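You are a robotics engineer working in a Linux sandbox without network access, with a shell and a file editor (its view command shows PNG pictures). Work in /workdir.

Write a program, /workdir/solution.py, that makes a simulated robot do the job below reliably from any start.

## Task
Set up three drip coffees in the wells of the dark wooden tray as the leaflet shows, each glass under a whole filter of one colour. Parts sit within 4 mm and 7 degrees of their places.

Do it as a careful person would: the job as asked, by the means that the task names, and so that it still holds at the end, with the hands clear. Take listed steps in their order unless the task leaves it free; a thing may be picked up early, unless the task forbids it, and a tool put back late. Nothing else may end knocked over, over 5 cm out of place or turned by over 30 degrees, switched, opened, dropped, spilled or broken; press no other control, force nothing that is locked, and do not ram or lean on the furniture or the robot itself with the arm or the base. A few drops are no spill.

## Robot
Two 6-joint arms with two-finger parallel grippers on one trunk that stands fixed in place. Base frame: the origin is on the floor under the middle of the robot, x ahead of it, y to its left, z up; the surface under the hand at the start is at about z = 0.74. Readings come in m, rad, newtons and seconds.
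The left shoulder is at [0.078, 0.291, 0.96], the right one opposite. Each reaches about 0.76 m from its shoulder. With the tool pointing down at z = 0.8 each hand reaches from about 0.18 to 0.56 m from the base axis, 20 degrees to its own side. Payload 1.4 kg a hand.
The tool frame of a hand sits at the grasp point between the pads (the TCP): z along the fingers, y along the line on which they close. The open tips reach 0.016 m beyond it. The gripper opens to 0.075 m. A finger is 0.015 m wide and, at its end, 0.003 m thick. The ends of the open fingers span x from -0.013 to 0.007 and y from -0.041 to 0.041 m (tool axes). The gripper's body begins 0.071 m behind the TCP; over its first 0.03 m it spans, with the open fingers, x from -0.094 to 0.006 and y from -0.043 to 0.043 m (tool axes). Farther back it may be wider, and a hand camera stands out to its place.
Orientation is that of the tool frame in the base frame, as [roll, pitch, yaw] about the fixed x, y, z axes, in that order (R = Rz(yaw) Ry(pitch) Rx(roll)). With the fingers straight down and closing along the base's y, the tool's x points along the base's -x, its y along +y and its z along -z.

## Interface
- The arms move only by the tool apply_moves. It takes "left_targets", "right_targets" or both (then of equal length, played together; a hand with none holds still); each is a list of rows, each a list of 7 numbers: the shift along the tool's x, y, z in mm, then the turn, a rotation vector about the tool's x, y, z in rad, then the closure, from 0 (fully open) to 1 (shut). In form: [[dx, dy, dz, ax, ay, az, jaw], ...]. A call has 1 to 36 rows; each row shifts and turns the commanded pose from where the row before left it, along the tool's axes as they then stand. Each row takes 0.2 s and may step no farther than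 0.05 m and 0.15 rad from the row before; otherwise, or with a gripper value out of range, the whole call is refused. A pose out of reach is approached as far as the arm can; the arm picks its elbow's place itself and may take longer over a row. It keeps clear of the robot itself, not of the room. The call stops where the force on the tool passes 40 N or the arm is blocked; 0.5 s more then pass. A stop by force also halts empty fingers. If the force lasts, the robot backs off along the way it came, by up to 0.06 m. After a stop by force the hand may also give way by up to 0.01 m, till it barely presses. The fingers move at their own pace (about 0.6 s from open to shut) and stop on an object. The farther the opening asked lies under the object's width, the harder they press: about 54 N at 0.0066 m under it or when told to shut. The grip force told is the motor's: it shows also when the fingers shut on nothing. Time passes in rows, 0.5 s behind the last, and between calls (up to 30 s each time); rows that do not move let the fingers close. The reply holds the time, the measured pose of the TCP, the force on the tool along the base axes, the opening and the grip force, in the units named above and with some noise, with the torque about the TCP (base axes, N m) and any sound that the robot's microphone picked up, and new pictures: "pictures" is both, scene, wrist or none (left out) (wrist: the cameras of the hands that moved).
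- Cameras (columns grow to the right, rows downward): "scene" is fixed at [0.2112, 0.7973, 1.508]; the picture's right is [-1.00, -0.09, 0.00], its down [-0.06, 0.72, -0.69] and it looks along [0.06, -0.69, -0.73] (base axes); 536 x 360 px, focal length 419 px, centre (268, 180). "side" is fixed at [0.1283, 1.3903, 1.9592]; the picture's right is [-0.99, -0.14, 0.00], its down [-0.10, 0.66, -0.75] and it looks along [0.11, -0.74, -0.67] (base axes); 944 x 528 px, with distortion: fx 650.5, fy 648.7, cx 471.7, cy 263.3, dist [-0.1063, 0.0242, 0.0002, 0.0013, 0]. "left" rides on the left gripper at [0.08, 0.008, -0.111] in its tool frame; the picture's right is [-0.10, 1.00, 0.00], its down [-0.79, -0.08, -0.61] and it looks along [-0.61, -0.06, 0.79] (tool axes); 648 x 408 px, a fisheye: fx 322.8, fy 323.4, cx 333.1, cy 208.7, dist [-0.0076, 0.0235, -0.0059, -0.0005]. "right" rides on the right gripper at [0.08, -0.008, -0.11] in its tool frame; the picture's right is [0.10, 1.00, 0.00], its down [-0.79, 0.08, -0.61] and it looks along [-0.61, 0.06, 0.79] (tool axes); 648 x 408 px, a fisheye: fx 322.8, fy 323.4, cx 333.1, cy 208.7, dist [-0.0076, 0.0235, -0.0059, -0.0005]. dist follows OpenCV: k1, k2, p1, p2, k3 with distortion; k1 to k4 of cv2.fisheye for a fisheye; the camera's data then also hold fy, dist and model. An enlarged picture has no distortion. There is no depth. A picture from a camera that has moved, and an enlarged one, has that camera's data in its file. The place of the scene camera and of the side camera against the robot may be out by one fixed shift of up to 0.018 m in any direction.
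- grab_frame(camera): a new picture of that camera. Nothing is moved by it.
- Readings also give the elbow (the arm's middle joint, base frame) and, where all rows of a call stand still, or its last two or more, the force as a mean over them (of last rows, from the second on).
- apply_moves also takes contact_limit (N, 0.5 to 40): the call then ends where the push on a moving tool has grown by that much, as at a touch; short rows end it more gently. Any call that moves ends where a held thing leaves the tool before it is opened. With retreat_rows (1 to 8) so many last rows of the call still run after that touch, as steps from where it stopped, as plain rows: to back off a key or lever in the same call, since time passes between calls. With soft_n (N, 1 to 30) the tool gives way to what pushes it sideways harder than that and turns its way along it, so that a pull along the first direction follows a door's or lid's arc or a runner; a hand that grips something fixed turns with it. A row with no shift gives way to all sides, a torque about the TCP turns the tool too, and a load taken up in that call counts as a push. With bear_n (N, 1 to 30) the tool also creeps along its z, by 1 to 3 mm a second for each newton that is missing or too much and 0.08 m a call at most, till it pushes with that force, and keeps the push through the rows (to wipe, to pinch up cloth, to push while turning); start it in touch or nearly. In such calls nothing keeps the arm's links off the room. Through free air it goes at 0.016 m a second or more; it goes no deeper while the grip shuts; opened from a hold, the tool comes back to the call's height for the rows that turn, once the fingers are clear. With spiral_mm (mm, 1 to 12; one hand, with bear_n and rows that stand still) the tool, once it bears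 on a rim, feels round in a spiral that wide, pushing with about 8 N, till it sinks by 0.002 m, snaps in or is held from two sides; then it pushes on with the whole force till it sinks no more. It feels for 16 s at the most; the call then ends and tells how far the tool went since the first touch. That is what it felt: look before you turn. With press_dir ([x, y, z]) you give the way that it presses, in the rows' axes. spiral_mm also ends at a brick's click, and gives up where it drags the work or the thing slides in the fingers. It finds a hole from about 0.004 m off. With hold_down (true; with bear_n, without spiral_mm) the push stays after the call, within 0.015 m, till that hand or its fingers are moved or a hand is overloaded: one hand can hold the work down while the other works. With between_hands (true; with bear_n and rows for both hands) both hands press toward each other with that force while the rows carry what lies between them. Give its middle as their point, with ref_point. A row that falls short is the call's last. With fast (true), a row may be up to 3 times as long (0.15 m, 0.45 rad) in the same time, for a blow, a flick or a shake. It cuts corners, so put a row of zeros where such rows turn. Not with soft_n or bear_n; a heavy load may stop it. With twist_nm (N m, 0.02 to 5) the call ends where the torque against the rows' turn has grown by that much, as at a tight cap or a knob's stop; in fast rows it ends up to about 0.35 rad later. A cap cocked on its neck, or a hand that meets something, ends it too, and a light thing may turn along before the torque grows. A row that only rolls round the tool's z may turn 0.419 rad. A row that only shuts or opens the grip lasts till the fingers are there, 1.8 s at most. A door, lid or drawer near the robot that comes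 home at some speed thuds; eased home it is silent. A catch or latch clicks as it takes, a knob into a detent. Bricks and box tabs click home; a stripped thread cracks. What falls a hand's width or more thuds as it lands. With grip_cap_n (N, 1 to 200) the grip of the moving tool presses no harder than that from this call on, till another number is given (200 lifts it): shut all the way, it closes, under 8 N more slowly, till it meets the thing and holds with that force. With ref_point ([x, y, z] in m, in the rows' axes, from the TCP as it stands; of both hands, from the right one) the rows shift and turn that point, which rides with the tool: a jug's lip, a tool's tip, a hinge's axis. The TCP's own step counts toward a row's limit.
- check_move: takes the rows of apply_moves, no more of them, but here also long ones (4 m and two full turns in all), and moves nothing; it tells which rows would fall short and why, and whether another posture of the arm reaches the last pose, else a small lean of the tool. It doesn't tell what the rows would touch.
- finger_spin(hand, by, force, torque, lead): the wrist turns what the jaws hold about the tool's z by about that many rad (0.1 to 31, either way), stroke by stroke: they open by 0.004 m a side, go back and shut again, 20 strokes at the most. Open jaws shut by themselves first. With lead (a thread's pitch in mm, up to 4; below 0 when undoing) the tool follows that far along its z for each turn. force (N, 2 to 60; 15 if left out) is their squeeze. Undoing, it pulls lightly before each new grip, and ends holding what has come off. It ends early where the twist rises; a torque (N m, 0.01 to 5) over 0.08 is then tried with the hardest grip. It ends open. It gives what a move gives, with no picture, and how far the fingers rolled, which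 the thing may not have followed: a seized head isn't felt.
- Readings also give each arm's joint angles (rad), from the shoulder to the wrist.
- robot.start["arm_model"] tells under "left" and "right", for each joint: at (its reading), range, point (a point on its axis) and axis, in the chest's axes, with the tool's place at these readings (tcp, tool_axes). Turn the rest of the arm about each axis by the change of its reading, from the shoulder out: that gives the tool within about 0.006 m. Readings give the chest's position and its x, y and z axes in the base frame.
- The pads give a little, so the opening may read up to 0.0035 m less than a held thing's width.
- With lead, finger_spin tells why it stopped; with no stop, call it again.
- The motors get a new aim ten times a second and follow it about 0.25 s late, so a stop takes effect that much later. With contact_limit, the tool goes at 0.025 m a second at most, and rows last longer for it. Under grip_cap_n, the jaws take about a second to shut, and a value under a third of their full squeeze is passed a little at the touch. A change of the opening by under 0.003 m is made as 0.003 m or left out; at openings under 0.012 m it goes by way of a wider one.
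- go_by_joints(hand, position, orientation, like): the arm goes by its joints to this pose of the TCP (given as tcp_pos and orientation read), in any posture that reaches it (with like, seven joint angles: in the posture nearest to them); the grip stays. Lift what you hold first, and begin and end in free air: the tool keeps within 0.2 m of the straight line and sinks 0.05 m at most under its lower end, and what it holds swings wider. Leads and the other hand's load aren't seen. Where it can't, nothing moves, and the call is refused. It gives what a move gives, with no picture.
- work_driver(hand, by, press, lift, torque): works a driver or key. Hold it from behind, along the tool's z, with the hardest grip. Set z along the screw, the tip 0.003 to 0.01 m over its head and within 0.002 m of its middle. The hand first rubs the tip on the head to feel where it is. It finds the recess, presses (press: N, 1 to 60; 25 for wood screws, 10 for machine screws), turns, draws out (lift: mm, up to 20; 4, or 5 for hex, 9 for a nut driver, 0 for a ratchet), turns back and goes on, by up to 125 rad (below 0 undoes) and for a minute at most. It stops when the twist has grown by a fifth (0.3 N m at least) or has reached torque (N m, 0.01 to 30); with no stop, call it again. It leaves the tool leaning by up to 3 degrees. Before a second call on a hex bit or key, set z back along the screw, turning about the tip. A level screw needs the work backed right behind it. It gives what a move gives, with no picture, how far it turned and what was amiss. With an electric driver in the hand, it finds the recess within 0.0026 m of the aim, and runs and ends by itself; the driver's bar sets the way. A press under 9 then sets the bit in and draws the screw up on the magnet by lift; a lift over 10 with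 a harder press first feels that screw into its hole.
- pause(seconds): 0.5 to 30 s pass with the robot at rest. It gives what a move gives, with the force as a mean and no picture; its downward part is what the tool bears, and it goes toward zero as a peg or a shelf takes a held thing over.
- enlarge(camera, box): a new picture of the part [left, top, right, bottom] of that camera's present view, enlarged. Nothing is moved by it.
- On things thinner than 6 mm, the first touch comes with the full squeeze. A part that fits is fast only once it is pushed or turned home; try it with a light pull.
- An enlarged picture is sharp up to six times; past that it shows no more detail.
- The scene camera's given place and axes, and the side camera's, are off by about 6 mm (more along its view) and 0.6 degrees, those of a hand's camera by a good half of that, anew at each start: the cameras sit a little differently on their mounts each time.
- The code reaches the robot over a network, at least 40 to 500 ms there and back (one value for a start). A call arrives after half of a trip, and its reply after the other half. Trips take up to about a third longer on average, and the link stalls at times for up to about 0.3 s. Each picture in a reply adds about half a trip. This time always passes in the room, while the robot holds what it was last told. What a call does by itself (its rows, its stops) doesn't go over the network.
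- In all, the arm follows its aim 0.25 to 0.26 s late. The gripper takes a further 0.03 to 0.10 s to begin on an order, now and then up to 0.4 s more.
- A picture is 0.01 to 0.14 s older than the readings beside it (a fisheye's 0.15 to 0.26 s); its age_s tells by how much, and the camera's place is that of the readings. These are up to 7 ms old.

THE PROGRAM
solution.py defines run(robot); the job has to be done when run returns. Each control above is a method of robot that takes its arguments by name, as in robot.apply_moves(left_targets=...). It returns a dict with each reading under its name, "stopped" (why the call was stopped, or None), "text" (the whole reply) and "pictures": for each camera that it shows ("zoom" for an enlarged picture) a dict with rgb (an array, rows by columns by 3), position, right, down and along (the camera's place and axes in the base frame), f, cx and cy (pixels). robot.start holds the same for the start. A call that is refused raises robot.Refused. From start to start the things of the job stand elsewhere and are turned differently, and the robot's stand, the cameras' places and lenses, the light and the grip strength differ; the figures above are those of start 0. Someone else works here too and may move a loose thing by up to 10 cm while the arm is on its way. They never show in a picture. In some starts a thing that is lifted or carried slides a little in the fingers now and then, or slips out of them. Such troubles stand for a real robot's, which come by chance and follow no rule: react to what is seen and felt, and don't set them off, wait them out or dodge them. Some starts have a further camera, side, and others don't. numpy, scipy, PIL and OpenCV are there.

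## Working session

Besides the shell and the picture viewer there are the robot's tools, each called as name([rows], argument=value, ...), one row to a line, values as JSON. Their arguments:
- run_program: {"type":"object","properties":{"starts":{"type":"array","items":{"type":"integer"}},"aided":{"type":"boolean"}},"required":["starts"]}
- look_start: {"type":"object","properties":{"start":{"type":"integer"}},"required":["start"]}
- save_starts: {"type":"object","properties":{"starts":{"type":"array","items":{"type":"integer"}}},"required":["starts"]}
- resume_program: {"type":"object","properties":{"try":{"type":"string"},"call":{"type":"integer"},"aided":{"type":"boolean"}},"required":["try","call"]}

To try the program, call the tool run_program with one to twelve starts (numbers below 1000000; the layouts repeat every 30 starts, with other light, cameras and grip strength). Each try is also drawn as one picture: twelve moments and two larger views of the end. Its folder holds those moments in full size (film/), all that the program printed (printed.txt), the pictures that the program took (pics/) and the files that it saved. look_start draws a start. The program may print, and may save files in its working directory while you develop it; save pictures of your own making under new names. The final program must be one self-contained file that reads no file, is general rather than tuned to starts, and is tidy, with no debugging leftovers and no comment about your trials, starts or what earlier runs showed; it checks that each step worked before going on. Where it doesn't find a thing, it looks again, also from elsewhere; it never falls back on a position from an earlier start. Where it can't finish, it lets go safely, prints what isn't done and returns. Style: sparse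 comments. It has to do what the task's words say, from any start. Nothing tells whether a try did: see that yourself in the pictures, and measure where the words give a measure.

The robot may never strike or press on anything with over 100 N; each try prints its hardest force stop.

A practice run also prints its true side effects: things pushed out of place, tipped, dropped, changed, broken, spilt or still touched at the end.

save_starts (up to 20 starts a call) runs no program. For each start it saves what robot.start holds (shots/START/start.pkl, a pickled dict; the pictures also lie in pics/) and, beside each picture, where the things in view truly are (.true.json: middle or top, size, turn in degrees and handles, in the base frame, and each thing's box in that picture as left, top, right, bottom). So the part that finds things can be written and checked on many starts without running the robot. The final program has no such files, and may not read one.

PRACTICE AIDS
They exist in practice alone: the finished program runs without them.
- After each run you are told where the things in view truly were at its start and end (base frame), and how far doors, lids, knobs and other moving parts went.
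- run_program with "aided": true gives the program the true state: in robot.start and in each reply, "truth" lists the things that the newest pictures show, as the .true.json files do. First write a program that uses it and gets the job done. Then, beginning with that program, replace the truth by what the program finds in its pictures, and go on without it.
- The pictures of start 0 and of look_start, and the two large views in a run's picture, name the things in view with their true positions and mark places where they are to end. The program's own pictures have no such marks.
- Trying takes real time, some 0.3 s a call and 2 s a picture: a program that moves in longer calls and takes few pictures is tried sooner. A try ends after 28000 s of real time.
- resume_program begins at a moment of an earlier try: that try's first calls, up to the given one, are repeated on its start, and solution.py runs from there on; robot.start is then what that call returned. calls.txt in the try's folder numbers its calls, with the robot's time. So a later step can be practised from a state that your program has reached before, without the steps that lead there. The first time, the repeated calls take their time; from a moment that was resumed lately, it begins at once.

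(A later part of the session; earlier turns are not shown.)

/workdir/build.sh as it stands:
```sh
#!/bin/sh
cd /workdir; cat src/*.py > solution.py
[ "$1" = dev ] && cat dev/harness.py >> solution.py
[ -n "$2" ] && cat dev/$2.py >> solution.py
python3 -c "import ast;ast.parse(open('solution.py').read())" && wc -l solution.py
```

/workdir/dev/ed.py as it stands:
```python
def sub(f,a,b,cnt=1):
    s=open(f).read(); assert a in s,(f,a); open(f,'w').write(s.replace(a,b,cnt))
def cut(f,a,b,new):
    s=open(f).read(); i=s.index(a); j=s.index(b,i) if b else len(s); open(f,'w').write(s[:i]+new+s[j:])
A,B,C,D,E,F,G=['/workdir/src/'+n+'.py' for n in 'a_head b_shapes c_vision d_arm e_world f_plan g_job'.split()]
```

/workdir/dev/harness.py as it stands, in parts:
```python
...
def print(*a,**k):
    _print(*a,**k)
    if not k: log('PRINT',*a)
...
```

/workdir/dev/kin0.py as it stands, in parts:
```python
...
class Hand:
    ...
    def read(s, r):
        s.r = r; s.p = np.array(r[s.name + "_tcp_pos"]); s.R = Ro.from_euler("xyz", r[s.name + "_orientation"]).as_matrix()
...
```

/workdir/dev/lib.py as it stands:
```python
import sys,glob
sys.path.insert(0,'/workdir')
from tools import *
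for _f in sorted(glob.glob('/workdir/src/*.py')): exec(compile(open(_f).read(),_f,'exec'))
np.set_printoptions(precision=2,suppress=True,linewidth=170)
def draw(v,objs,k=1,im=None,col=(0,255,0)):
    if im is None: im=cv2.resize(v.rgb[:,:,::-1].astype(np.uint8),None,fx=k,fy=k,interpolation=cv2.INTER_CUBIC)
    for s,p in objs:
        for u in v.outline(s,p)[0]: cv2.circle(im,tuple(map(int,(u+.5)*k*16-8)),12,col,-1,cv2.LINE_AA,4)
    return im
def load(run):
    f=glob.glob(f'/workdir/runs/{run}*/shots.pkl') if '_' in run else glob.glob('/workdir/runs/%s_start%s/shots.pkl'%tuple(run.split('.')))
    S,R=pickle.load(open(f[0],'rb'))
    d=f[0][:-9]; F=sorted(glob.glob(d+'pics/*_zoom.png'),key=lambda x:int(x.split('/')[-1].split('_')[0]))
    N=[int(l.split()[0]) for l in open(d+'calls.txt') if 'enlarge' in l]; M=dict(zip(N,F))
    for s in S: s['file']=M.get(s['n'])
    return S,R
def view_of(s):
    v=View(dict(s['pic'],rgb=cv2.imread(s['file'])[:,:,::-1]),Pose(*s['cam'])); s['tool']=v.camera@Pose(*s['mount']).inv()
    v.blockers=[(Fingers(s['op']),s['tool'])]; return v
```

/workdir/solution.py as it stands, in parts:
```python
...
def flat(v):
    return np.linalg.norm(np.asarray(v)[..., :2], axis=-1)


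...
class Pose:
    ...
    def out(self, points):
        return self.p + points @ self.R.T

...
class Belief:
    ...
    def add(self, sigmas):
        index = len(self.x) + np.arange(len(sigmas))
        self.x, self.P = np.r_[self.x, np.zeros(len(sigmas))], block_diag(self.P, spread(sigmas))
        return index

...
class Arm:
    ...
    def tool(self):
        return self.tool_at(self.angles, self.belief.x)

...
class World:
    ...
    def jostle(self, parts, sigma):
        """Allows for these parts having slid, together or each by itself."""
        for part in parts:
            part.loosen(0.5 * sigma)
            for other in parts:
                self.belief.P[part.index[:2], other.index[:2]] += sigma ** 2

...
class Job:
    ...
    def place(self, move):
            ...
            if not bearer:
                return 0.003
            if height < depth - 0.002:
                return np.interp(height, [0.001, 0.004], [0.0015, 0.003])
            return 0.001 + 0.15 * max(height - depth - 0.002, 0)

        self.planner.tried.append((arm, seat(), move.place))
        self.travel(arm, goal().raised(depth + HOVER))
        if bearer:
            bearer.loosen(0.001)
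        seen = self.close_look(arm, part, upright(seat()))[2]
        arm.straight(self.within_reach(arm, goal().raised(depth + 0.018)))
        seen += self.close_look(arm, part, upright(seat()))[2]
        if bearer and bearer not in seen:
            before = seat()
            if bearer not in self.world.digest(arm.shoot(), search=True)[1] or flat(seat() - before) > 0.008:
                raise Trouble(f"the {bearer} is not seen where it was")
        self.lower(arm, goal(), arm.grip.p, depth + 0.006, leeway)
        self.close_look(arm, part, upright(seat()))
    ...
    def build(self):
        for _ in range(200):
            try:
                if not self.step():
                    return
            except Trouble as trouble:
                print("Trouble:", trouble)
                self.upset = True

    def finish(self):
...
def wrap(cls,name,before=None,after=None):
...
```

resume_program(try="013_start51", call=123, aided=true)

```text
start 51: the program ran to its end; ended at 604 s after 280 calls; force stops 0; side effects: none; picture: runs/046_start51/film.png
truly, at the start (base frame, m): coffee tray middle [0.415, -0.018, 0.749], turned 81.0 degrees; coffee glass middle [0.305, 0.218, 0.779], turned 175.0 degrees; red filter plate middle [0.507, 0.345, 0.772], turned -94.0 degrees; red filter chamber middle [0.278, -0.479, 0.768], turned 151.0 degrees; red filter press middle [0.272, -0.022, 0.756], turned 29.0 degrees; red filter lid middle [0.445, -0.295, 0.754], turned -117.0 degrees; coffee glass middle [0.478, 0.24, 0.779], turned 102.0 degrees; gold filter plate middle [0.627, 0.337, 0.772], turned -94.0 degrees; gold filter chamber middle [0.265, -0.181, 0.768], turned 98.0 degrees; gold filter press middle [0.323, -0.387,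 0.756], turned 43.0 degrees; gold filter lid middle [0.489, -0.452, 0.754], turned 62.0 degrees; coffee glass middle [0.574, 0.144, 0.779], turned 164.0 degrees; blue filter plate middle [0.387, 0.354, 0.772], turned -94.0 degrees; blue filter chamber middle [0.291, -0.292, 0.768], turned 61.0 degrees; blue filter press middle [0.259, 0.065, 0.756], turned -32.0 degrees; blue filter lid middle [0.591, -0.453, 0.754], turned -137.0 degrees
truly, at the end (base frame, m): coffee tray middle [0.415, -0.018, 0.749], turned 81.0 degrees; coffee glass middle [0.396, -0.133, 0.79], turned -87.0 degrees; red filter plate middle [0.507, 0.346, 0.772], turned -94.0 degrees; red filter chamber middle [0.278, -0.479, 0.768], turned 151.0 degrees; red filter press middle [0.272, -0.022, 0.756], turned 29.0 degrees; red filter lid middle [0.445, -0.295, 0.754], turned -117.0 degrees; coffee glass middle [0.416, -0.02, 0.79], turned 69.0 degrees; gold filter plate middle [0.627, 0.337, 0.772], turned -94.0 degrees; gold filter chamber middle [0.265, -0.181, 0.768], turned 98.0 degrees; gold filter press middle [0.323, -0.387, 0.756], turned 43.0 degrees; gold filter lid middle [0.489, -0.452, 0.754], turned 62.0 degrees; coffee glass middle [0.432, 0.095, 0.79], turned 106.0 degrees; blue filter plate middle [0.396, 0.369, 0.772], turned -83.0 degrees; blue filter chamber middle [0.291, -0.292, 0.768], turned 61.0 degrees; blue filter press middle [0.259, 0.065, 0.756], turned -32.0 degrees; blue filter lid middle [0.591, -0.453, 0.754], turned -137.0 degrees
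Not in place: red plate, gold plate, blue plate, red chamber, gold chamber, blue chamber, red press, gold press, blue press, red lid, gold lid, blue lid
VERDICT ['red plate d261 t0 z0.764', 'red chamber d595 t0 z0.740', 'red press d199 t0 z0.740', 'red lid d391 t0 z0.740'] worst 595.1
calls 277 sim 603.2 real 241
```

```bash
cd /workdir; grep -v -E "look|fit|grip|lower" runs/046_start51/log.txt | cut -c1-150 | tail -22; cd dev; python3 - <<'E'
from lib import *
S,_=pickle.load(open('../runs/046_start51/shots.pkl','rb')); last=None
for s in S:
    for t in s['truth']:
        if t['name']=='blue filter plate' and t['centre']!=last: last=t['centre']; print(s['n'],last,s['load'] and s['load'][0],s['cam'][0])
E
```

```text
  34   237 calibrate right True [  84.6   -5.4 -108.4]
  54   262 left dq [-0.6  0.2  0.0  0.2  1.0  3.8] tool [-1.5  0.9 -5.2] [ 0.1 -0.5  0.8] base [ 1.5 -0.7 -4.2]
  54   262 right dq [-0.7  0.8 -1.1  1.1  1.3  2.0] tool [ 0.5  0.3 -2.6] [-0.0 -0.4  0.4] base [-0.8 -1.5 -3.2]
  54   262 unsure clear glass
  54   262 HUNT clear glass
  70   334  TOPPLED? clear glass [439.2 204.6 768.5] az 31 lean 87 merit 0.58 true (array([439.0, 203.0]), 86)
  76   346  hunted 22 ('clear glass', np.True_, array([406.4, 184.5, 766.1]))
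  76   346 PICK clear glass left tilt 0.3 cost 0.0 slot 1 spot None
  97   372  picked True open 60.6
 124   400  placed clear glass truth (array([416.0, -20.0, 751.0]), 0) 
 124   400 PICK clear glass left tilt 0.4 cost 0.3 slot 0 spot None
 144   424  picked True open 60.3
 167   449  placed clear glass truth (array([432.0,  95.0, 751.0]), 0) 
 167   449 PICK clear glass left tilt 1.2 cost 3.4 slot None spot [0.3 0.2 0.7]
 193   480  picked True open 60.6
 215   508  placed clear glass truth (array([302.0, 154.0, 740.0]), 1) 
 215   508 PICK clear glass right tilt 0.3 cost 0.0 slot 2 spot None
 241   549  picked True open 60.3
 266   578  placed clear glass truth (array([ 396.0, -133.0,  751.0]), 0) 
 277   603 PRINT Not in place: red plate, gold plate, blue plate, red chamber, gold chamber, blue chamber, red press, gold press, blue press, red lid,
 277   603 PRINT VERDICT ['red plate d261 t0 z0.764', 'red chamber d595 t0 z0.740', 'red press d199 t0 z0.740', 'red lid d391 t0 z0.740'] worst 595.1
 277   603 PRINT calls 277 sim 603.2 real 241
12 [0.396, 0.369, 0.772] None [0.22 0.52 1.1 ]
```

```bash
cd /workdir/dev; python3 - <<'E'
from ed import *
sub(G,"""    except Trouble as trouble:
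        print("Stopped:", trouble)
    job.finish()""","""    except Exception as error:  # whatever it is, the hands still have to be emptied and cleared
        print("Stopped:", error)
    job.finish()""")
sub(G,"""        if bearer:
            self.world.jostle(self.planner.stacks[move.slot][1:3], 0.001)
""","""        if bearer:
            self.world.jostle(self.planner.stacks[move.slot][1:3], 0.001)  # plate and chamber slide easily
""")
E
cd ..; ./build.sh; python3 - <<'E'
import ast,re,collections
s=open('/workdir/solution.py').read(); t=ast.parse(s)
defs=set()
for n in ast.walk(t):
    if isinstance(n,(ast.FunctionDef,ast.ClassDef)): defs.add(n.name)
    if isinstance(n,ast.Name) and isinstance(n.ctx,ast.Store): defs.add(n.id)
    if isinstance(n,ast.Attribute) and isinstance(n.ctx,ast.Store): defs.add(n.attr)
    if isinstance(n,ast.alias): defs.add(n.asname or n.name)
    if isinstance(n,ast.arg): defs.add(n.arg)
used={n.id for n in ast.walk(t) if isinstance(n,ast.Name) and isinstance(n.ctx,ast.Load)}|{n.attr for n in ast.walk(t) if isinstance(n,ast.Attribute) and isinstance(n.ctx,ast.Load)}
print(sorted(defs-used))
for f in ast.walk(t):
    if isinstance(f,ast.FunctionDef):
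        st={n.id for n in ast.walk(f) if isinstance(n,ast.Name) and isinstance(n.ctx,ast.Store)}|{a.arg for a in f.args.args}
        ld={n.id for n in ast.walk(f) if isinstance(n,ast.Name) and isinstance(n.ctx,ast.Load)}
        if st-ld-{'_','self'}: print(f.name,st-ld-{'_','self'})
print(max(map(len,s.split('\n'))), len(re.findall('#',s)), re.findall(r'open\(|pickle|truth|start \d',s))
E
```

```text
1771 solution.py
['_', '__init__', '__matmul__', '__str__', '__sub__', 'run']
edges {'eye'}
119 42 []
```

run_program(starts=[1250,1251,1252,1253,1254,1255,1256,1257,1258,1259])

```text
start 1250: the program ran to its end; ended at 1222 s after 924 calls; force stops 0; side effects: none; picture: runs/047_start1250/film.png
truly, at the start (base frame, m): coffee tray middle [0.489, 0.041, 0.749], turned -91.0 degrees; coffee glass middle [0.289, 0.287, 0.779], turned -33.0 degrees; red filter plate middle [0.532, 0.433, 0.772], turned -81.0 degrees; red filter chamber middle [0.505, -0.347, 0.768], turned 177.0 degrees; red filter press middle [0.375, 0.085, 0.756], turned 122.0 degrees; red filter lid middle [0.469, -0.215, 0.754], turned -17.0 degrees; coffee glass middle [0.354, 0.561, 0.779], turned -93.0 degrees; gold filter plate middle [0.651, 0.452, 0.772], turned -81.0 degrees; gold filter chamber middle [0.608, -0.122, 0.768], turned -32.0 degrees; gold filter press middle [0.338, -0.058, 0.756], turned 93.0 degrees; gold filter lid middle [0.395, -0.41, 0.754], turned 38.0 degrees; coffee glass middle [0.554, 0.292, 0.779], turned 98.0 degrees; blue filter plate middle [0.414, 0.415, 0.772], turned -81.0 degrees; blue filter chamber middle [0.721, -0.289, 0.768], turned 13.0 degrees; blue filter press middle [0.46, 0.287, 0.756], turned 51.0 degrees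; blue filter lid middle [0.578, -0.242, 0.754], turned 102.0 degrees
truly, at the end (base frame, m): coffee tray middle [0.489, 0.041, 0.749], turned -91.0 degrees; coffee glass middle [0.487, -0.075, 0.79], turned -9.0 degrees; red filter plate middle [0.492, 0.156, 0.831], turned -112.0 degrees; red filter chamber middle [0.493, 0.156, 0.859], turned -121.0 degrees; red filter press middle [0.494, 0.156, 0.869], turned 119.0 degrees; red filter lid middle [0.493, 0.156, 0.895], turned 43.0 degrees; coffee glass middle [0.489, 0.04, 0.79], turned -167.0 degrees; gold filter plate middle [0.49, 0.041, 0.831], turned -121.0 degrees; gold filter chamber middle [0.49, 0.042, 0.859], turned -7.0 degrees; gold filter press middle [0.491, 0.041, 0.869], turned 114.0 degrees; gold filter lid middle [0.491, 0.042, 0.895], turned 96.0 degrees; coffee glass middle [0.491, 0.155, 0.79], turned 80.0 degrees; blue filter plate middle [0.488, -0.075, 0.831], turned -141.0 degrees; blue filter chamber middle [0.488, -0.074, 0.859], turned 75.0 degrees; blue filter press middle [0.488, -0.074, 0.869], turned 12.0 degrees; blue filter lid middle [0.487, -0.074, 0.895], turned 136.0 degrees
The three coffees are set up.

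start 1251: the program ran to its end; ended at 1204 s after 794 calls; force stops 0; side effects: none; picture: runs/047_start1251/film.png
truly, at the start (base frame, m): coffee tray middle [0.415, -0.018, 0.749], turned 81.0 degrees; coffee glass middle [0.305, 0.218, 0.779], turned 175.0 degrees; red filter plate middle [0.507, 0.345, 0.772], turned -94.0 degrees; red filter chamber middle [0.278, -0.479, 0.768], turned 151.0 degrees; red filter press middle [0.272, -0.022, 0.756], turned 29.0 degrees; red filter lid middle [0.445, -0.295, 0.754], turned -117.0 degrees; coffee glass middle [0.478, 0.24, 0.779], turned 102.0 degrees; gold filter plate middle [0.627, 0.337, 0.772], turned -94.0 degrees; gold filter chamber middle [0.265, -0.181, 0.768], turned 98.0 degrees; gold filter press middle [0.323, -0.387, 0.756], turned 43.0 degrees; gold filter lid middle [0.489, -0.452, 0.754], turned 62.0 degrees; coffee glass middle [0.574, 0.144, 0.779], turned 164.0 degrees; blue filter plate middle [0.387, 0.354, 0.772], turned -94.0 degrees; blue filter chamber middle [0.291, -0.292, 0.768], turned 61.0 degrees; blue filter press middle [0.259, 0.065, 0.756], turned -32.0 degrees; blue filter lid middle [0.591, -0.453, 0.754], turned -137.0 degrees
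truly, at the end (base frame, m): coffee tray middle [0.415, -0.018, 0.749], turned 81.0 degrees; coffee glass middle [0.414, -0.019, 0.79], turned 151.0 degrees; red filter plate middle [0.432, 0.097, 0.831], turned -129.0 degrees; red filter chamber middle [0.433, 0.097, 0.859], turned -88.0 degrees; red filter press middle [0.433, 0.097, 0.869], turned 69.0 degrees; red filter lid middle [0.433, 0.098, 0.895], turned -71.0 degrees; coffee glass middle [0.432, 0.097, 0.79], turned 81.0 degrees; gold filter plate middle [0.415, -0.018, 0.831], turned -139.0 degrees; gold filter chamber middle [0.416, -0.016, 0.859], turned 123.0 degrees; gold filter press middle [0.416, -0.016, 0.869], turned 112.0 degrees; gold filter lid middle [0.417, -0.017, 0.895], turned 121.0 degrees; coffee glass middle [0.398, -0.133, 0.79], turned 123.0 degrees; blue filter plate middle [0.399, -0.132, 0.831], turned -161.0 degrees; blue filter chamber middle [0.398, -0.131, 0.859], turned 63.0 degrees; blue filter press middle [0.398, -0.131, 0.869], turned -78.0 degrees; blue filter lid middle [0.398, -0.131, 0.895], turned -106.0 degrees
The three coffees are set up.

start 1252: the program ran to its end; ended at 1201 s after 906 calls; force stops 0; side effects: none; picture: runs/047_start1252/film.png
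truly, at the start (base frame, m): coffee tray middle [0.48, 0.05, 0.749], turned -90.0 degrees; coffee glass middle [0.605, 0.35, 0.779], turned -82.0 degrees; red filter plate middle [0.56, 0.453, 0.772], turned -94.0 degrees; red filter chamber middle [0.334, -0.384, 0.768], turned 7.0 degrees; red filter press middle [0.383, 0.031, 0.756], turned -177.0 degrees; red filter lid middle [0.343, -0.203, 0.754], turned 117.0 degrees; coffee glass middle [0.397, 0.33, 0.779], turned -165.0 degrees; gold filter plate middle [0.68, 0.445, 0.772], turned -94.0 degrees; gold filter chamber middle [0.453, -0.432, 0.768], turned -33.0 degrees; gold filter press middle [0.314, 0.146, 0.756], turned -114.0 degrees; gold filter lid middle [0.595, -0.083, 0.754], turned 106.0 degrees; coffee glass middle [0.619, 0.16, 0.779], turned -132.0 degrees; blue filter plate middle [0.441, 0.461, 0.772], turned -94.0 degrees; blue filter chamber middle [0.723, -0.203, 0.768], turned 117.0 degrees; blue filter press middle [0.313, -0.091, 0.756], turned 59.0 degrees; blue filter lid middle [0.574, -0.287, 0.754], turned 105.0 degrees
truly, at the end (base frame, m): coffee tray middle [0.48, 0.05, 0.749], turned -90.0 degrees; coffee glass middle [0.48, 0.049, 0.79], turned -118.0 degrees; red filter plate middle [0.479, 0.165, 0.831], turned -129.0 degrees; red filter chamber middle [0.479, 0.166, 0.859], turned 95.0 degrees; red filter press middle [0.478, 0.166, 0.869], turned -120.0 degrees; red filter lid middle [0.479, 0.165, 0.895], turned 160.0 degrees; coffee glass middle [0.479, 0.165, 0.79], turned 172.0 degrees; gold filter plate middle [0.48, 0.049, 0.831], turned -140.0 degrees; gold filter chamber middle [0.479, 0.049, 0.859], turned 27.0 degrees; gold filter press middle [0.479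, 0.049, 0.869], turned -102.0 degrees; gold filter lid middle [0.479, 0.05, 0.895], turned 90.0 degrees; coffee glass middle [0.48, -0.065, 0.79], turned -159.0 degrees; blue filter plate middle [0.481, -0.065, 0.831], turned -161.0 degrees; blue filter chamber middle [0.482, -0.065, 0.859], turned 173.0 degrees; blue filter press middle [0.483, -0.065, 0.869], turned 36.0 degrees; blue filter lid middle [0.481, -0.065, 0.895], turned 132.0 degrees
Trouble: the left arm stopped: stopped in row 4 (left hand): the held thing left the tool; the commanded pose is now the measured one
Trouble: the blue plate has left the fingers
The three coffees are set up.

start 1253: the program ran to its end; ended at 1394 s after 985 calls; force stops 0; side effects: none; picture: runs/047_start1253/film.png
truly, at the start (base frame, m): coffee tray middle [0.537, 0.061, 0.749], turned -88.0 degrees; coffee glass middle [0.692, 0.15, 0.779], turned -36.0 degrees; red filter plate middle [0.582, 0.481, 0.772], turned -77.0 degrees; red filter chamber middle [0.676, 0.037, 0.768], turned 98.0 degrees; red filter press middle [0.4, -0.021, 0.756], turned 116.0 degrees; red filter lid middle [0.42, -0.436, 0.754], turned -34.0 degrees; coffee glass middle [0.506, 0.312, 0.779], turned 5.0 degrees; gold filter plate middle [0.699, 0.507, 0.772], turned -77.0 degrees; gold filter chamber middle [0.509, -0.233, 0.768], turned -100.0 degrees; gold filter press middle [0.424, -0.115, 0.756], turned -163.0 degrees; gold filter lid middle [0.622, -0.318, 0.754], turned 6.0 degrees; coffee glass middle [0.662, 0.367, 0.779], turned 158.0 degrees; blue filter plate middle [0.465, 0.455, 0.772], turned -77.0 degrees; blue filter chamber middle [0.664, -0.063, 0.768], turned 147.0 degrees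; blue filter press middle [0.403, 0.273, 0.756], turned -151.0 degrees; blue filter lid middle [0.403, -0.251, 0.754], turned 128.0 degrees
truly, at the end (base frame, m): coffee tray middle [0.537, 0.061, 0.749], turned -88.0 degrees; coffee glass middle [0.541, -0.054, 0.79], turned -59.0 degrees; red filter plate middle [0.532, 0.175, 0.831], turned -111.0 degrees; red filter chamber middle [0.533, 0.176, 0.859], turned 175.0 degrees; red filter press middle [0.532, 0.175, 0.869], turned 145.0 degrees; red filter lid middle [0.532, 0.175, 0.895], turned 49.0 degrees; coffee glass middle [0.531, 0.176, 0.79], turned -11.0 degrees; gold filter plate middle [0.537, 0.061, 0.831], turned -85.0 degrees; gold filter chamber middle [0.538, 0.062, 0.859], turned -72.0 degrees; gold filter press middle [0.538, 0.062, 0.869], turned -141.0 degrees; gold filter lid middle [0.538, 0.063, 0.895], turned 46.0 degrees; coffee glass middle [0.536, 0.061, 0.79], turned 125.0 degrees; blue filter plate middle [0.541, -0.055, 0.831], turned -136.0 degrees; blue filter chamber middle [0.541, -0.055, 0.859], turned 161.0 degrees; blue filter press middle [0.541, -0.055, 0.869], turned 177.0 degrees; blue filter lid middle [0.542, -0.054, 0.895], turned 147.0 degrees
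Trouble: the right arm stopped: stopped in row 8 (right hand): the held thing left the tool; the commanded pose is now the measured one
The three coffees are set up.

start 1254: the program ran to its end; ended at 1444 s after 1046 calls; force stops 0; side effects: none; picture: runs/047_start1254/film.png
truly, at the start (base frame, m): coffee tray middle [0.53, 0.05, 0.749], turned -90.0 degrees; coffee glass middle [0.451, 0.337, 0.779], turned -157.0 degrees; red filter plate middle [0.524, 0.444, 0.772], turned -98.0 degrees; red filter chamber middle [0.648, -0.11, 0.768], turned 103.0 degrees; red filter press middle [0.698, 0.135, 0.756], turned -55.0 degrees; red filter lid middle [0.391, -0.292, 0.754], turned -138.0 degrees; coffee glass middle [0.379, 0.177, 0.779], turned 129.0 degrees; gold filter plate middle [0.643, 0.427, 0.772], turned -98.0 degrees; gold filter chamber middle [0.438, -0.191, 0.768], turned -34.0 degrees; gold filter press middle [0.414, 0.022, 0.756], turned -6.0 degrees; gold filter lid middle [0.57, -0.211, 0.754], turned 35.0 degrees; coffee glass middle [0.588, 0.305, 0.779], turned 100.0 degrees; blue filter plate middle [0.405, 0.461, 0.772], turned -98.0 degrees; blue filter chamber middle [0.396, -0.429, 0.768], turned -107.0 degrees; blue filter press middle [0.655, 0.001, 0.756], turned -127.0 degrees; blue filter lid middle [0.687, -0.291, 0.754], turned 38.0 degrees
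truly, at the end (base frame, m): coffee tray middle [0.53, 0.05, 0.749], turned -90.0 degrees; coffee glass middle [0.53, -0.066, 0.79], turned 159.0 degrees; red filter plate middle [0.529, 0.165, 0.831], turned -132.0 degrees; red filter chamber middle [0.53, 0.165, 0.859], turned 146.0 degrees; red filter press middle [0.53, 0.165, 0.869], turned 0.0 degrees; red filter lid middle [0.531, 0.166, 0.895], turned -72.0 degrees; coffee glass middle [0.531, 0.049, 0.79], turned 123.0 degrees; gold filter plate middle [0.531, 0.05, 0.831], turned -139.0 degrees; gold filter chamber middle [0.531, 0.051, 0.859], turned -9.0 degrees; gold filter press middle [0.531, 0.052, 0.869], turned 5.0 degrees; gold filter lid middle [0.531, 0.052, 0.895], turned 63.0 degrees; coffee glass middle [0.529, 0.165, 0.79], turned 83.0 degrees; blue filter plate middle [0.53, -0.067, 0.831], turned -162.0 degrees; blue filter chamber middle [0.531, -0.066, 0.859], turned -59.0 degrees; blue filter press middle [0.532, -0.066, 0.869], turned -127.0 degrees; blue filter lid middle [0.531, -0.066, 0.895], turned 64.0 degrees
The three coffees are set up.

start 1255: the program ran to its end; ended at 1235 s after 809 calls; force stops 0; side effects: none; picture: runs/047_start1255/film.png
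truly, at the start (base frame, m): coffee tray middle [0.413, 0.067, 0.749], turned -86.0 degrees; coffee glass middle [0.288, 0.348, 0.779], turned 91.0 degrees; red filter plate middle [0.494, 0.474, 0.772], turned -93.0 degrees; red filter chamber middle [0.631, -0.172, 0.768], turned -151.0 degrees; red filter press middle [0.585, 0.059, 0.756], turned 148.0 degrees; red filter lid middle [0.375, -0.412, 0.754], turned 3.0 degrees; coffee glass middle [0.378, 0.326, 0.779], turned 147.0 degrees; gold filter plate middle [0.613, 0.468, 0.772], turned -93.0 degrees; gold filter chamber middle [0.578, -0.055, 0.768], turned 62.0 degrees; gold filter press middle [0.276, -0.037, 0.756], turned -100.0 degrees; gold filter lid middle [0.538, -0.447, 0.754], turned 57.0 degrees; coffee glass middle [0.582, 0.325, 0.779], turned 67.0 degrees; blue filter plate middle [0.374, 0.48, 0.772], turned -93.0 degrees; blue filter chamber middle [0.282, -0.252, 0.768], turned 170.0 degrees; blue filter press middle [0.269, 0.058, 0.756], turned -136.0 degrees; blue filter lid middle [0.542, -0.302, 0.754], turned 74.0 degrees
truly, at the end (base frame, m): coffee tray middle [0.413, 0.067, 0.749], turned -86.0 degrees; coffee glass middle [0.413, 0.067, 0.79], turned 46.0 degrees; red filter plate middle [0.405, 0.183, 0.831], turned -134.0 degrees; red filter chamber middle [0.404, 0.183, 0.859], turned -110.0 degrees; red filter press middle [0.405, 0.183, 0.869], turned -172.0 degrees; red filter lid middle [0.404, 0.184, 0.895], turned 77.0 degrees; coffee glass middle [0.405, 0.183, 0.79], turned 123.0 degrees; gold filter plate middle [0.413, 0.067, 0.831], turned -145.0 degrees; gold filter chamber middle [0.413, 0.068, 0.859], turned 83.0 degrees; gold filter press middle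 [0.413, 0.068, 0.869], turned -65.0 degrees; gold filter lid middle [0.414, 0.068, 0.895], turned 121.0 degrees; coffee glass middle [0.421, -0.047, 0.79], turned 20.0 degrees; blue filter plate middle [0.421, -0.048, 0.831], turned -167.0 degrees; blue filter chamber middle [0.422, -0.048, 0.859], turned 172.0 degrees; blue filter press middle [0.421, -0.048, 0.869], turned -172.0 degrees; blue filter lid middle [0.422, -0.047, 0.895], turned 109.0 degrees
The three coffees are set up.

start 1256: the program ran to its end; ended at 940 s after 827 calls; force stops 0; side effects: none; picture: runs/047_start1256/film.png
truly, at the start (base frame, m): coffee tray middle [0.412, 0.041, 0.749], turned -81.0 degrees; coffee glass middle [0.352, 0.325, 0.779], turned -54.0 degrees; red filter plate middle [0.393, 0.473, 0.772], turned -80.0 degrees; red filter chamber middle [0.635, -0.291, 0.768], turned -18.0 degrees; red filter press middle [0.402, -0.232, 0.756], turned -164.0 degrees; red filter lid middle [0.528, -0.289, 0.754], turned 163.0 degrees; coffee glass middle [0.571, 0.134, 0.779], turned -97.0 degrees; gold filter plate middle [0.511, 0.494, 0.772], turned -80.0 degrees; gold filter chamber middle [0.274, 0.053, 0.768], turned 112.0 degrees; gold filter press middle [0.267, -0.12, 0.756], turned -153.0 degrees; gold filter lid middle [0.403, -0.448, 0.754], turned 109.0 degrees; coffee glass middle [0.455, 0.289, 0.779], turned -167.0 degrees; blue filter plate middle [0.275, 0.451, 0.772], turned -80.0 degrees; blue filter chamber middle [0.281, -0.267, 0.768], turned 40.0 degrees; blue filter press middle [0.273, 0.152, 0.756], turned -45.0 degrees; blue filter lid middle [0.576, -0.177, 0.754], turned -126.0 degrees
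truly, at the end (base frame, m): coffee tray middle [0.412, 0.041, 0.749], turned -81.0 degrees; coffee glass middle [0.394, 0.154, 0.79], turned -83.0 degrees; red filter plate middle [0.394, 0.155, 0.831], turned -131.0 degrees; red filter chamber middle [0.394, 0.157, 0.859], turned 36.0 degrees; red filter press middle [0.393, 0.158, 0.869], turned -120.0 degrees; red filter lid middle [0.394, 0.158, 0.895], turned -144.0 degrees; coffee glass middle [0.43, -0.072, 0.79], turned -136.0 degrees; gold filter plate middle [0.411, 0.041, 0.831], turned -145.0 degrees; gold filter chamber middle [0.413, 0.041, 0.859], turned 135.0 degrees; gold filter press middle [0.413, 0.041, 0.869], turned -126.0 degrees; gold filter lid middle [0.413, 0.041, 0.895], turned 177.0 degrees; coffee glass middle [0.411, 0.041, 0.79], turned 158.0 degrees; blue filter plate middle [0.43, -0.072, 0.831], turned 165.0 degrees; blue filter chamber middle [0.431, -0.072, 0.859], turned 16.0 degrees; blue filter press middle [0.432, -0.072, 0.869], turned -78.0 degrees; blue filter lid middle [0.43, -0.071, 0.895], turned -96.0 degrees
The three coffees are set up.

start 1257: the program ran to its end; ended at 1034 s after 858 calls; force stops 0; side effects: none; picture: runs/047_start1257/film.png
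truly, at the start (base frame, m): coffee tray middle [0.38, -0.1, 0.749], turned -90.0 degrees; coffee glass middle [0.221, 0.068, 0.779], turned 59.0 degrees; red filter plate middle [0.374, 0.224, 0.772], turned -86.0 degrees; red filter chamber middle [0.439, -0.371, 0.768], turned 65.0 degrees; red filter press middle [0.5, -0.04, 0.756], turned -173.0 degrees; red filter lid middle [0.356, -0.585, 0.754], turned 11.0 degrees; coffee glass middle [0.462, 0.431, 0.779], turned -173.0 degrees; gold filter plate middle [0.494, 0.232, 0.772], turned -86.0 degrees; gold filter chamber middle [0.56, -0.509, 0.768], turned 87.0 degrees; gold filter press middle [0.248, -0.275, 0.756], turned 81.0 degrees; gold filter lid middle [0.262, -0.586, 0.754], turned 160.0 degrees; coffee glass middle [0.501, 0.047, 0.779], turned 165.0 degrees; blue filter plate middle [0.254, 0.216, 0.772], turned -86.0 degrees; blue filter chamber middle [0.336, -0.333, 0.768], turned -97.0 degrees; blue filter press middle [0.282, -0.154, 0.756], turned -1.0 degrees; blue filter lid middle [0.523, -0.251, 0.754], turned -53.0 degrees
truly, at the end (base frame, m): coffee tray middle [0.38, -0.1, 0.749], turned -90.0 degrees; coffee glass middle [0.38, -0.215, 0.79], turned 76.0 degrees; red filter plate middle [0.381, 0.017, 0.831], turned -114.0 degrees; red filter chamber middle [0.381, 0.017, 0.859], turned 121.0 degrees; red filter press middle [0.382, 0.017, 0.869], turned 156.0 degrees; red filter lid middle [0.381, 0.018, 0.895], turned 102.0 degrees; coffee glass middle [0.381, 0.016, 0.79], turned 138.0 degrees; gold filter plate middle [0.38, -0.099, 0.831], turned -129.0 degrees; gold filter chamber middle [0.381, -0.099, 0.859], turned 120.0 degrees; gold filter press middle [0.382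, -0.099, 0.869], turned 26.0 degrees; gold filter lid middle [0.381, -0.099, 0.895], turned -111.0 degrees; coffee glass middle [0.379, -0.099, 0.79], turned 120.0 degrees; blue filter plate middle [0.379, -0.215, 0.831], turned -52.0 degrees; blue filter chamber middle [0.38, -0.215, 0.859], turned -86.0 degrees; blue filter press middle [0.38, -0.215, 0.869], turned -66.0 degrees; blue filter lid middle [0.381, -0.214, 0.895], turned -113.0 degrees
The three coffees are set up.

start 1258: the program ran to its end; ended at 1285 s after 920 calls; force stops 0; side effects: none; picture: runs/047_start1258/film.png
truly, at the start (base frame, m): coffee tray middle [0.519, 0.082, 0.749], turned -115.0 degrees; coffee glass middle [0.354, 0.324, 0.779], turned 116.0 degrees; red filter plate middle [0.463, 0.472, 0.772], turned -83.0 degrees; red filter chamber middle [0.62, -0.418, 0.768], turned -131.0 degrees; red filter press middle [0.435, -0.171, 0.756], turned -69.0 degrees; red filter lid middle [0.392, -0.276, 0.754], turned -77.0 degrees; coffee glass middle [0.5, 0.366, 0.779], turned -75.0 degrees; gold filter plate middle [0.583, 0.487, 0.772], turned -83.0 degrees; gold filter chamber middle [0.301, -0.249, 0.768], turned -84.0 degrees; gold filter press middle [0.305, 0.063, 0.756], turned -172.0 degrees; gold filter lid middle [0.551, -0.171, 0.754], turned 60.0 degrees; coffee glass middle [0.618, 0.376, 0.779], turned 135.0 degrees; blue filter plate middle [0.344, 0.458, 0.772], turned -83.0 degrees; blue filter chamber middle [0.484, -0.445, 0.768], turned -63.0 degrees; blue filter press middle [0.34, 0.168, 0.756], turned -8.0 degrees; blue filter lid middle [0.71, -0.304, 0.754], turned 176.0 degrees
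truly, at the end (base frame, m): coffee tray middle [0.519, 0.082, 0.749], turned -115.0 degrees; coffee glass middle [0.519, 0.081, 0.79], turned 86.0 degrees; red filter plate middle [0.568, 0.186, 0.831], turned -119.0 degrees; red filter chamber middle [0.568, 0.187, 0.859], turned -42.0 degrees; red filter press middle [0.567, 0.188, 0.869], turned -30.0 degrees; red filter lid middle [0.567, 0.188, 0.895], turned -1.0 degrees; coffee glass middle [0.568, 0.186, 0.79], turned -96.0 degrees; gold filter plate middle [0.518, 0.081, 0.831], turned -128.0 degrees; gold filter chamber middle [0.519, 0.082, 0.859], turned -43.0 degrees; gold filter press middle [0.519, 0.083, 0.869], turned -143.0 degrees; gold filter lid middle [0.519, 0.083, 0.895], turned 85.0 degrees; coffee glass middle [0.472, -0.024, 0.79], turned 89.0 degrees; blue filter plate middle [0.471, -0.023, 0.831], turned -154.0 degrees; blue filter chamber middle [0.471, -0.022, 0.859], turned -9.0 degrees; blue filter press middle [0.471, -0.023, 0.869], turned -33.0 degrees; blue filter lid middle [0.47, -0.022, 0.895], turned -150.0 degrees
The three coffees are set up.

start 1259: the program ran to its end; ended at 1048 s after 840 calls; force stops 0; side effects: none; picture: runs/047_start1259/film.png
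truly, at the start (base frame, m): coffee tray middle [0.364, 0.124, 0.749], turned -93.0 degrees; coffee glass middle [0.529, 0.239, 0.779], turned 0.0 degrees; red filter plate middle [0.402, 0.518, 0.772], turned -86.0 degrees; red filter chamber middle [0.324, -0.359, 0.768], turned -27.0 degrees; red filter press middle [0.224, 0.064, 0.756], turned 85.0 degrees; red filter lid middle [0.286, -0.222, 0.754], turned -45.0 degrees; coffee glass middle [0.241, 0.264, 0.779], turned 172.0 degrees; gold filter plate middle [0.522, 0.527, 0.772], turned -86.0 degrees; gold filter chamber middle [0.212, -0.114, 0.768], turned -85.0 degrees; gold filter press middle [0.528, 0.006, 0.756], turned -115.0 degrees; gold filter lid middle [0.507, -0.383, 0.754], turned -61.0 degrees; coffee glass middle [0.499, 0.096, 0.779], turned 116.0 degrees; blue filter plate middle [0.283, 0.509, 0.772], turned -86.0 degrees; blue filter chamber middle [0.476, -0.087, 0.768], turned -92.0 degrees; blue filter press middle [0.263, 0.357, 0.756], turned -83.0 degrees; blue filter lid middle [0.431, -0.253, 0.754], turned 26.0 degrees
truly, at the end (base frame, m): coffee tray middle [0.364, 0.124, 0.749], turned -93.0 degrees; coffee glass middle [0.365, 0.123, 0.79], turned -37.0 degrees; red filter plate middle [0.37, 0.239, 0.831], turned -124.0 degrees; red filter chamber middle [0.369, 0.239, 0.859], turned 80.0 degrees; red filter press middle [0.369, 0.239, 0.869], turned 107.0 degrees; red filter lid middle [0.369, 0.24, 0.895], turned 11.0 degrees; coffee glass middle [0.357, 0.009, 0.79], turned 102.0 degrees; gold filter plate middle [0.366, 0.124, 0.831], turned -141.0 degrees; gold filter chamber middle [0.366, 0.123, 0.859], turned -128.0 degrees; gold filter press middle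 [0.365, 0.123, 0.869], turned -78.0 degrees; gold filter lid middle [0.366, 0.124, 0.895], turned 4.0 degrees; coffee glass middle [0.369, 0.24, 0.79], turned 107.0 degrees; blue filter plate middle [0.358, 0.008, 0.831], turned -173.0 degrees; blue filter chamber middle [0.358, 0.008, 0.859], turned -50.0 degrees; blue filter press middle [0.358, 0.008, 0.869], turned 170.0 degrees; blue filter lid middle [0.358, 0.008, 0.895], turned 65.0 degrees
Trouble: the left arm stopped: stopped in row 5 (left hand): the held thing left the tool; the commanded pose is now the measured one
Trouble: the gold chamber has left the fingers
The three coffees are set up.
```

```bash
cd /workdir; cp solution.py /tmp/solution_047.py; cat > dev/x_push.py <<'E'

# ---- practice only: the truth after each step of a descent
def a_nudge2(r,n,arm,point,goal):
    k=arm.load and arm.load.kind; p=arm.tool.out(point)
    if k in('press','lid','chamber') and p[2]>.8:
        T=arm.robot.grab_frame(camera=arm.name).get('truth') or []
        g=lambda kind:min([np.array(t['centre']) for t in T if t['name'].split()[-1]==kind]+[np.full(3,9.)],key=lambda c:flat(c-p))
        ROWS[-1]=ROWS[-1]+(g('plate'),g('chamber'),g(k))
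wrap(Arm,'nudge',after=a_nudge2)
E
./build.sh dev x_push
```

```text
1880 solution.py
```

run_program(starts=[1256,1257,1255,1251], aided=true)

```text
start 1256: the program ran to its end; ended at 933 s after 938 calls; force stops 0; side effects: none; picture: runs/048_start1256/film.png
truly, at the start (base frame, m): coffee tray middle [0.412, 0.041, 0.749], turned -81.0 degrees; coffee glass middle [0.352, 0.325, 0.779], turned -54.0 degrees; red filter plate middle [0.393, 0.473, 0.772], turned -80.0 degrees; red filter chamber middle [0.635, -0.291, 0.768], turned -18.0 degrees; red filter press middle [0.402, -0.232, 0.756], turned -164.0 degrees; red filter lid middle [0.528, -0.289, 0.754], turned 163.0 degrees; coffee glass middle [0.571, 0.134, 0.779], turned -97.0 degrees; gold filter plate middle [0.511, 0.494, 0.772], turned -80.0 degrees; gold filter chamber middle [0.274, 0.053, 0.768], turned 112.0 degrees; gold filter press middle [0.267, -0.12, 0.756], turned -153.0 degrees; gold filter lid middle [0.403, -0.448, 0.754], turned 109.0 degrees; coffee glass middle [0.455, 0.289, 0.779], turned -167.0 degrees; blue filter plate middle [0.275, 0.451, 0.772], turned -80.0 degrees; blue filter chamber middle [0.281, -0.267, 0.768], turned 40.0 degrees; blue filter press middle [0.273, 0.152, 0.756], turned -45.0 degrees; blue filter lid middle [0.576, -0.177, 0.754], turned -126.0 degrees
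truly, at the end (base frame, m): coffee tray middle [0.412, 0.041, 0.749], turned -81.0 degrees; coffee glass middle [0.394, 0.154, 0.79], turned -83.0 degrees; red filter plate middle [0.393, 0.155, 0.831], turned -131.0 degrees; red filter chamber middle [0.393, 0.156, 0.859], turned 40.0 degrees; red filter press middle [0.392, 0.157, 0.869], turned -121.0 degrees; red filter lid middle [0.393, 0.157, 0.895], turned -145.0 degrees; coffee glass middle [0.43, -0.074, 0.79], turned -136.0 degrees; gold filter plate middle [0.412, 0.041, 0.831], turned -140.0 degrees; gold filter chamber middle [0.413, 0.042, 0.859], turned 136.0 degrees; gold filter press middle [0.414, 0.042, 0.869], turned -125.0 degrees; gold filter lid middle [0.413, 0.043, 0.895], turned 177.0 degrees; coffee glass middle [0.411, 0.04, 0.79], turned 157.0 degrees; blue filter plate middle [0.431, -0.073, 0.831], turned 169.0 degrees; blue filter chamber middle [0.431, -0.072, 0.859], turned 17.0 degrees; blue filter press middle [0.431, -0.072, 0.869], turned -78.0 degrees; blue filter lid middle [0.43, -0.071, 0.895], turned -95.0 degrees
The three coffees are set up.
VERDICT ok worst 3.1
calls 937 sim 933.1 real 591

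start 1257: the program ran to its end; ended at 1050 s after 956 calls; force stops 0; side effects: none; picture: runs/048_start1257/film.png
truly, at the start (base frame, m): coffee tray middle [0.38, -0.1, 0.749], turned -90.0 degrees; coffee glass middle [0.221, 0.068, 0.779], turned 59.0 degrees; red filter plate middle [0.374, 0.224, 0.772], turned -86.0 degrees; red filter chamber middle [0.439, -0.371, 0.768], turned 65.0 degrees; red filter press middle [0.5, -0.04, 0.756], turned -173.0 degrees; red filter lid middle [0.356, -0.585, 0.754], turned 11.0 degrees; coffee glass middle [0.462, 0.431, 0.779], turned -173.0 degrees; gold filter plate middle [0.494, 0.232, 0.772], turned -86.0 degrees; gold filter chamber middle [0.56, -0.509, 0.768], turned 87.0 degrees; gold filter press middle [0.248, -0.275, 0.756], turned 81.0 degrees; gold filter lid middle [0.262, -0.586, 0.754], turned 160.0 degrees; coffee glass middle [0.501, 0.047, 0.779], turned 165.0 degrees; blue filter plate middle [0.254, 0.216, 0.772], turned -86.0 degrees; blue filter chamber middle [0.336, -0.333, 0.768], turned -97.0 degrees; blue filter press middle [0.282, -0.154, 0.756], turned -1.0 degrees; blue filter lid middle [0.523, -0.251, 0.754], turned -53.0 degrees
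truly, at the end (base frame, m): coffee tray middle [0.38, -0.1, 0.749], turned -90.0 degrees; coffee glass middle [0.381, -0.215, 0.79], turned 64.0 degrees; red filter plate middle [0.38, 0.016, 0.831], turned -115.0 degrees; red filter chamber middle [0.379, 0.017, 0.859], turned 121.0 degrees; red filter press middle [0.379, 0.017, 0.869], turned 156.0 degrees; red filter lid middle [0.379, 0.017, 0.895], turned 101.0 degrees; coffee glass middle [0.38, 0.015, 0.79], turned 126.0 degrees; gold filter plate middle [0.38, -0.1, 0.831], turned -130.0 degrees; gold filter chamber middle [0.38, -0.1, 0.859], turned 120.0 degrees; gold filter press middle [0.38, -0.1, 0.869], turned 25.0 degrees; gold filter lid middle [0.38, -0.1, 0.895], turned -111.0 degrees; coffee glass middle [0.38, -0.1, 0.79], turned 120.0 degrees; blue filter plate middle [0.38, -0.215, 0.831], turned -52.0 degrees; blue filter chamber middle [0.38, -0.215, 0.859], turned -86.0 degrees; blue filter press middle [0.38, -0.215, 0.869], turned -66.0 degrees; blue filter lid middle [0.38, -0.215, 0.895], turned -113.0 degrees
The three coffees are set up.
VERDICT ok worst 2.2
calls 955 sim 1049.7 real 614

start 1255: the program ran to its end; ended at 1277 s after 921 calls; force stops 0; side effects: none; picture: runs/048_start1255/film.png
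truly, at the start (base frame, m): coffee tray middle [0.413, 0.067, 0.749], turned -86.0 degrees; coffee glass middle [0.288, 0.348, 0.779], turned 91.0 degrees; red filter plate middle [0.494, 0.474, 0.772], turned -93.0 degrees; red filter chamber middle [0.631, -0.172, 0.768], turned -151.0 degrees; red filter press middle [0.585, 0.059, 0.756], turned 148.0 degrees; red filter lid middle [0.375, -0.412, 0.754], turned 3.0 degrees; coffee glass middle [0.378, 0.326, 0.779], turned 147.0 degrees; gold filter plate middle [0.613, 0.468, 0.772], turned -93.0 degrees; gold filter chamber middle [0.578, -0.055, 0.768], turned 62.0 degrees; gold filter press middle [0.276, -0.037, 0.756], turned -100.0 degrees; gold filter lid middle [0.538, -0.447, 0.754], turned 57.0 degrees; coffee glass middle [0.582, 0.325, 0.779], turned 67.0 degrees; blue filter plate middle [0.374, 0.48, 0.772], turned -93.0 degrees; blue filter chamber middle [0.282, -0.252, 0.768], turned 170.0 degrees; blue filter press middle [0.269, 0.058, 0.756], turned -136.0 degrees; blue filter lid middle [0.542, -0.302, 0.754], turned 74.0 degrees
truly, at the end (base frame, m): coffee tray middle [0.413, 0.067, 0.749], turned -86.0 degrees; coffee glass middle [0.405, 0.181, 0.79], turned 60.0 degrees; red filter plate middle [0.405, 0.18, 0.831], turned -134.0 degrees; red filter chamber middle [0.405, 0.181, 0.859], turned -110.0 degrees; red filter press middle [0.406, 0.181, 0.869], turned -173.0 degrees; red filter lid middle [0.404, 0.181, 0.895], turned 77.0 degrees; coffee glass middle [0.414, 0.066, 0.79], turned 108.0 degrees; gold filter plate middle [0.413, 0.067, 0.831], turned -143.0 degrees; gold filter chamber middle [0.414, 0.068, 0.859], turned 83.0 degrees; gold filter press middle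 [0.414, 0.069, 0.869], turned -63.0 degrees; gold filter lid middle [0.414, 0.069, 0.895], turned 121.0 degrees; coffee glass middle [0.421, -0.048, 0.79], turned 20.0 degrees; blue filter plate middle [0.422, -0.049, 0.831], turned -167.0 degrees; blue filter chamber middle [0.421, -0.048, 0.859], turned 148.0 degrees; blue filter press middle [0.422, -0.048, 0.869], turned -172.0 degrees; blue filter lid middle [0.422, -0.048, 0.895], turned 109.0 degrees
The three coffees are set up.
VERDICT ok worst 2.2
calls 920 sim 1276.7 real 707

start 1251: the program ran to its end; ended at 1351 s after 965 calls; force stops 0; side effects: none; picture: runs/048_start1251/film.png
truly, at the start (base frame, m): coffee tray middle [0.415, -0.018, 0.749], turned 81.0 degrees; coffee glass middle [0.305, 0.218, 0.779], turned 175.0 degrees; red filter plate middle [0.507, 0.345, 0.772], turned -94.0 degrees; red filter chamber middle [0.278, -0.479, 0.768], turned 151.0 degrees; red filter press middle [0.272, -0.022, 0.756], turned 29.0 degrees; red filter lid middle [0.445, -0.295, 0.754], turned -117.0 degrees; coffee glass middle [0.478, 0.24, 0.779], turned 102.0 degrees; gold filter plate middle [0.627, 0.337, 0.772], turned -94.0 degrees; gold filter chamber middle [0.265, -0.181, 0.768], turned 98.0 degrees; gold filter press middle [0.323, -0.387, 0.756], turned 43.0 degrees; gold filter lid middle [0.489, -0.452, 0.754], turned 62.0 degrees; coffee glass middle [0.574, 0.144, 0.779], turned 164.0 degrees; blue filter plate middle [0.387, 0.354, 0.772], turned -94.0 degrees; blue filter chamber middle [0.291, -0.292, 0.768], turned 61.0 degrees; blue filter press middle [0.259, 0.065, 0.756], turned -32.0 degrees; blue filter lid middle [0.591, -0.453, 0.754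], turned -137.0 degrees
truly, at the end (base frame, m): coffee tray middle [0.415, -0.018, 0.749], turned 81.0 degrees; coffee glass middle [0.414, -0.019, 0.79], turned 152.0 degrees; red filter plate middle [0.432, 0.096, 0.831], turned -128.0 degrees; red filter chamber middle [0.432, 0.097, 0.859], turned -89.0 degrees; red filter press middle [0.432, 0.097, 0.869], turned 69.0 degrees; red filter lid middle [0.433, 0.097, 0.895], turned -71.0 degrees; coffee glass middle [0.432, 0.095, 0.79], turned 87.0 degrees; gold filter plate middle [0.415, -0.019, 0.831], turned -134.0 degrees; gold filter chamber middle [0.416, -0.018, 0.859], turned 122.0 degrees; gold filter press middle [0.416, -0.018, 0.869], turned 112.0 degrees; gold filter lid middle [0.416, -0.019, 0.895], turned 121.0 degrees; coffee glass middle [0.398, -0.132, 0.79], turned 129.0 degrees; blue filter plate middle [0.399, -0.132, 0.831], turned -157.0 degrees; blue filter chamber middle [0.398, -0.132, 0.859], turned 63.0 degrees; blue filter press middle [0.398, -0.131, 0.869], turned -78.0 degrees; blue filter lid middle [0.398, -0.131, 0.895], turned -71.0 degrees
Trouble: the fingers do not get down to the blue lid
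The three coffees are set up.
VERDICT ok worst 2.0
calls 964 sim 1350.2 real 712
```

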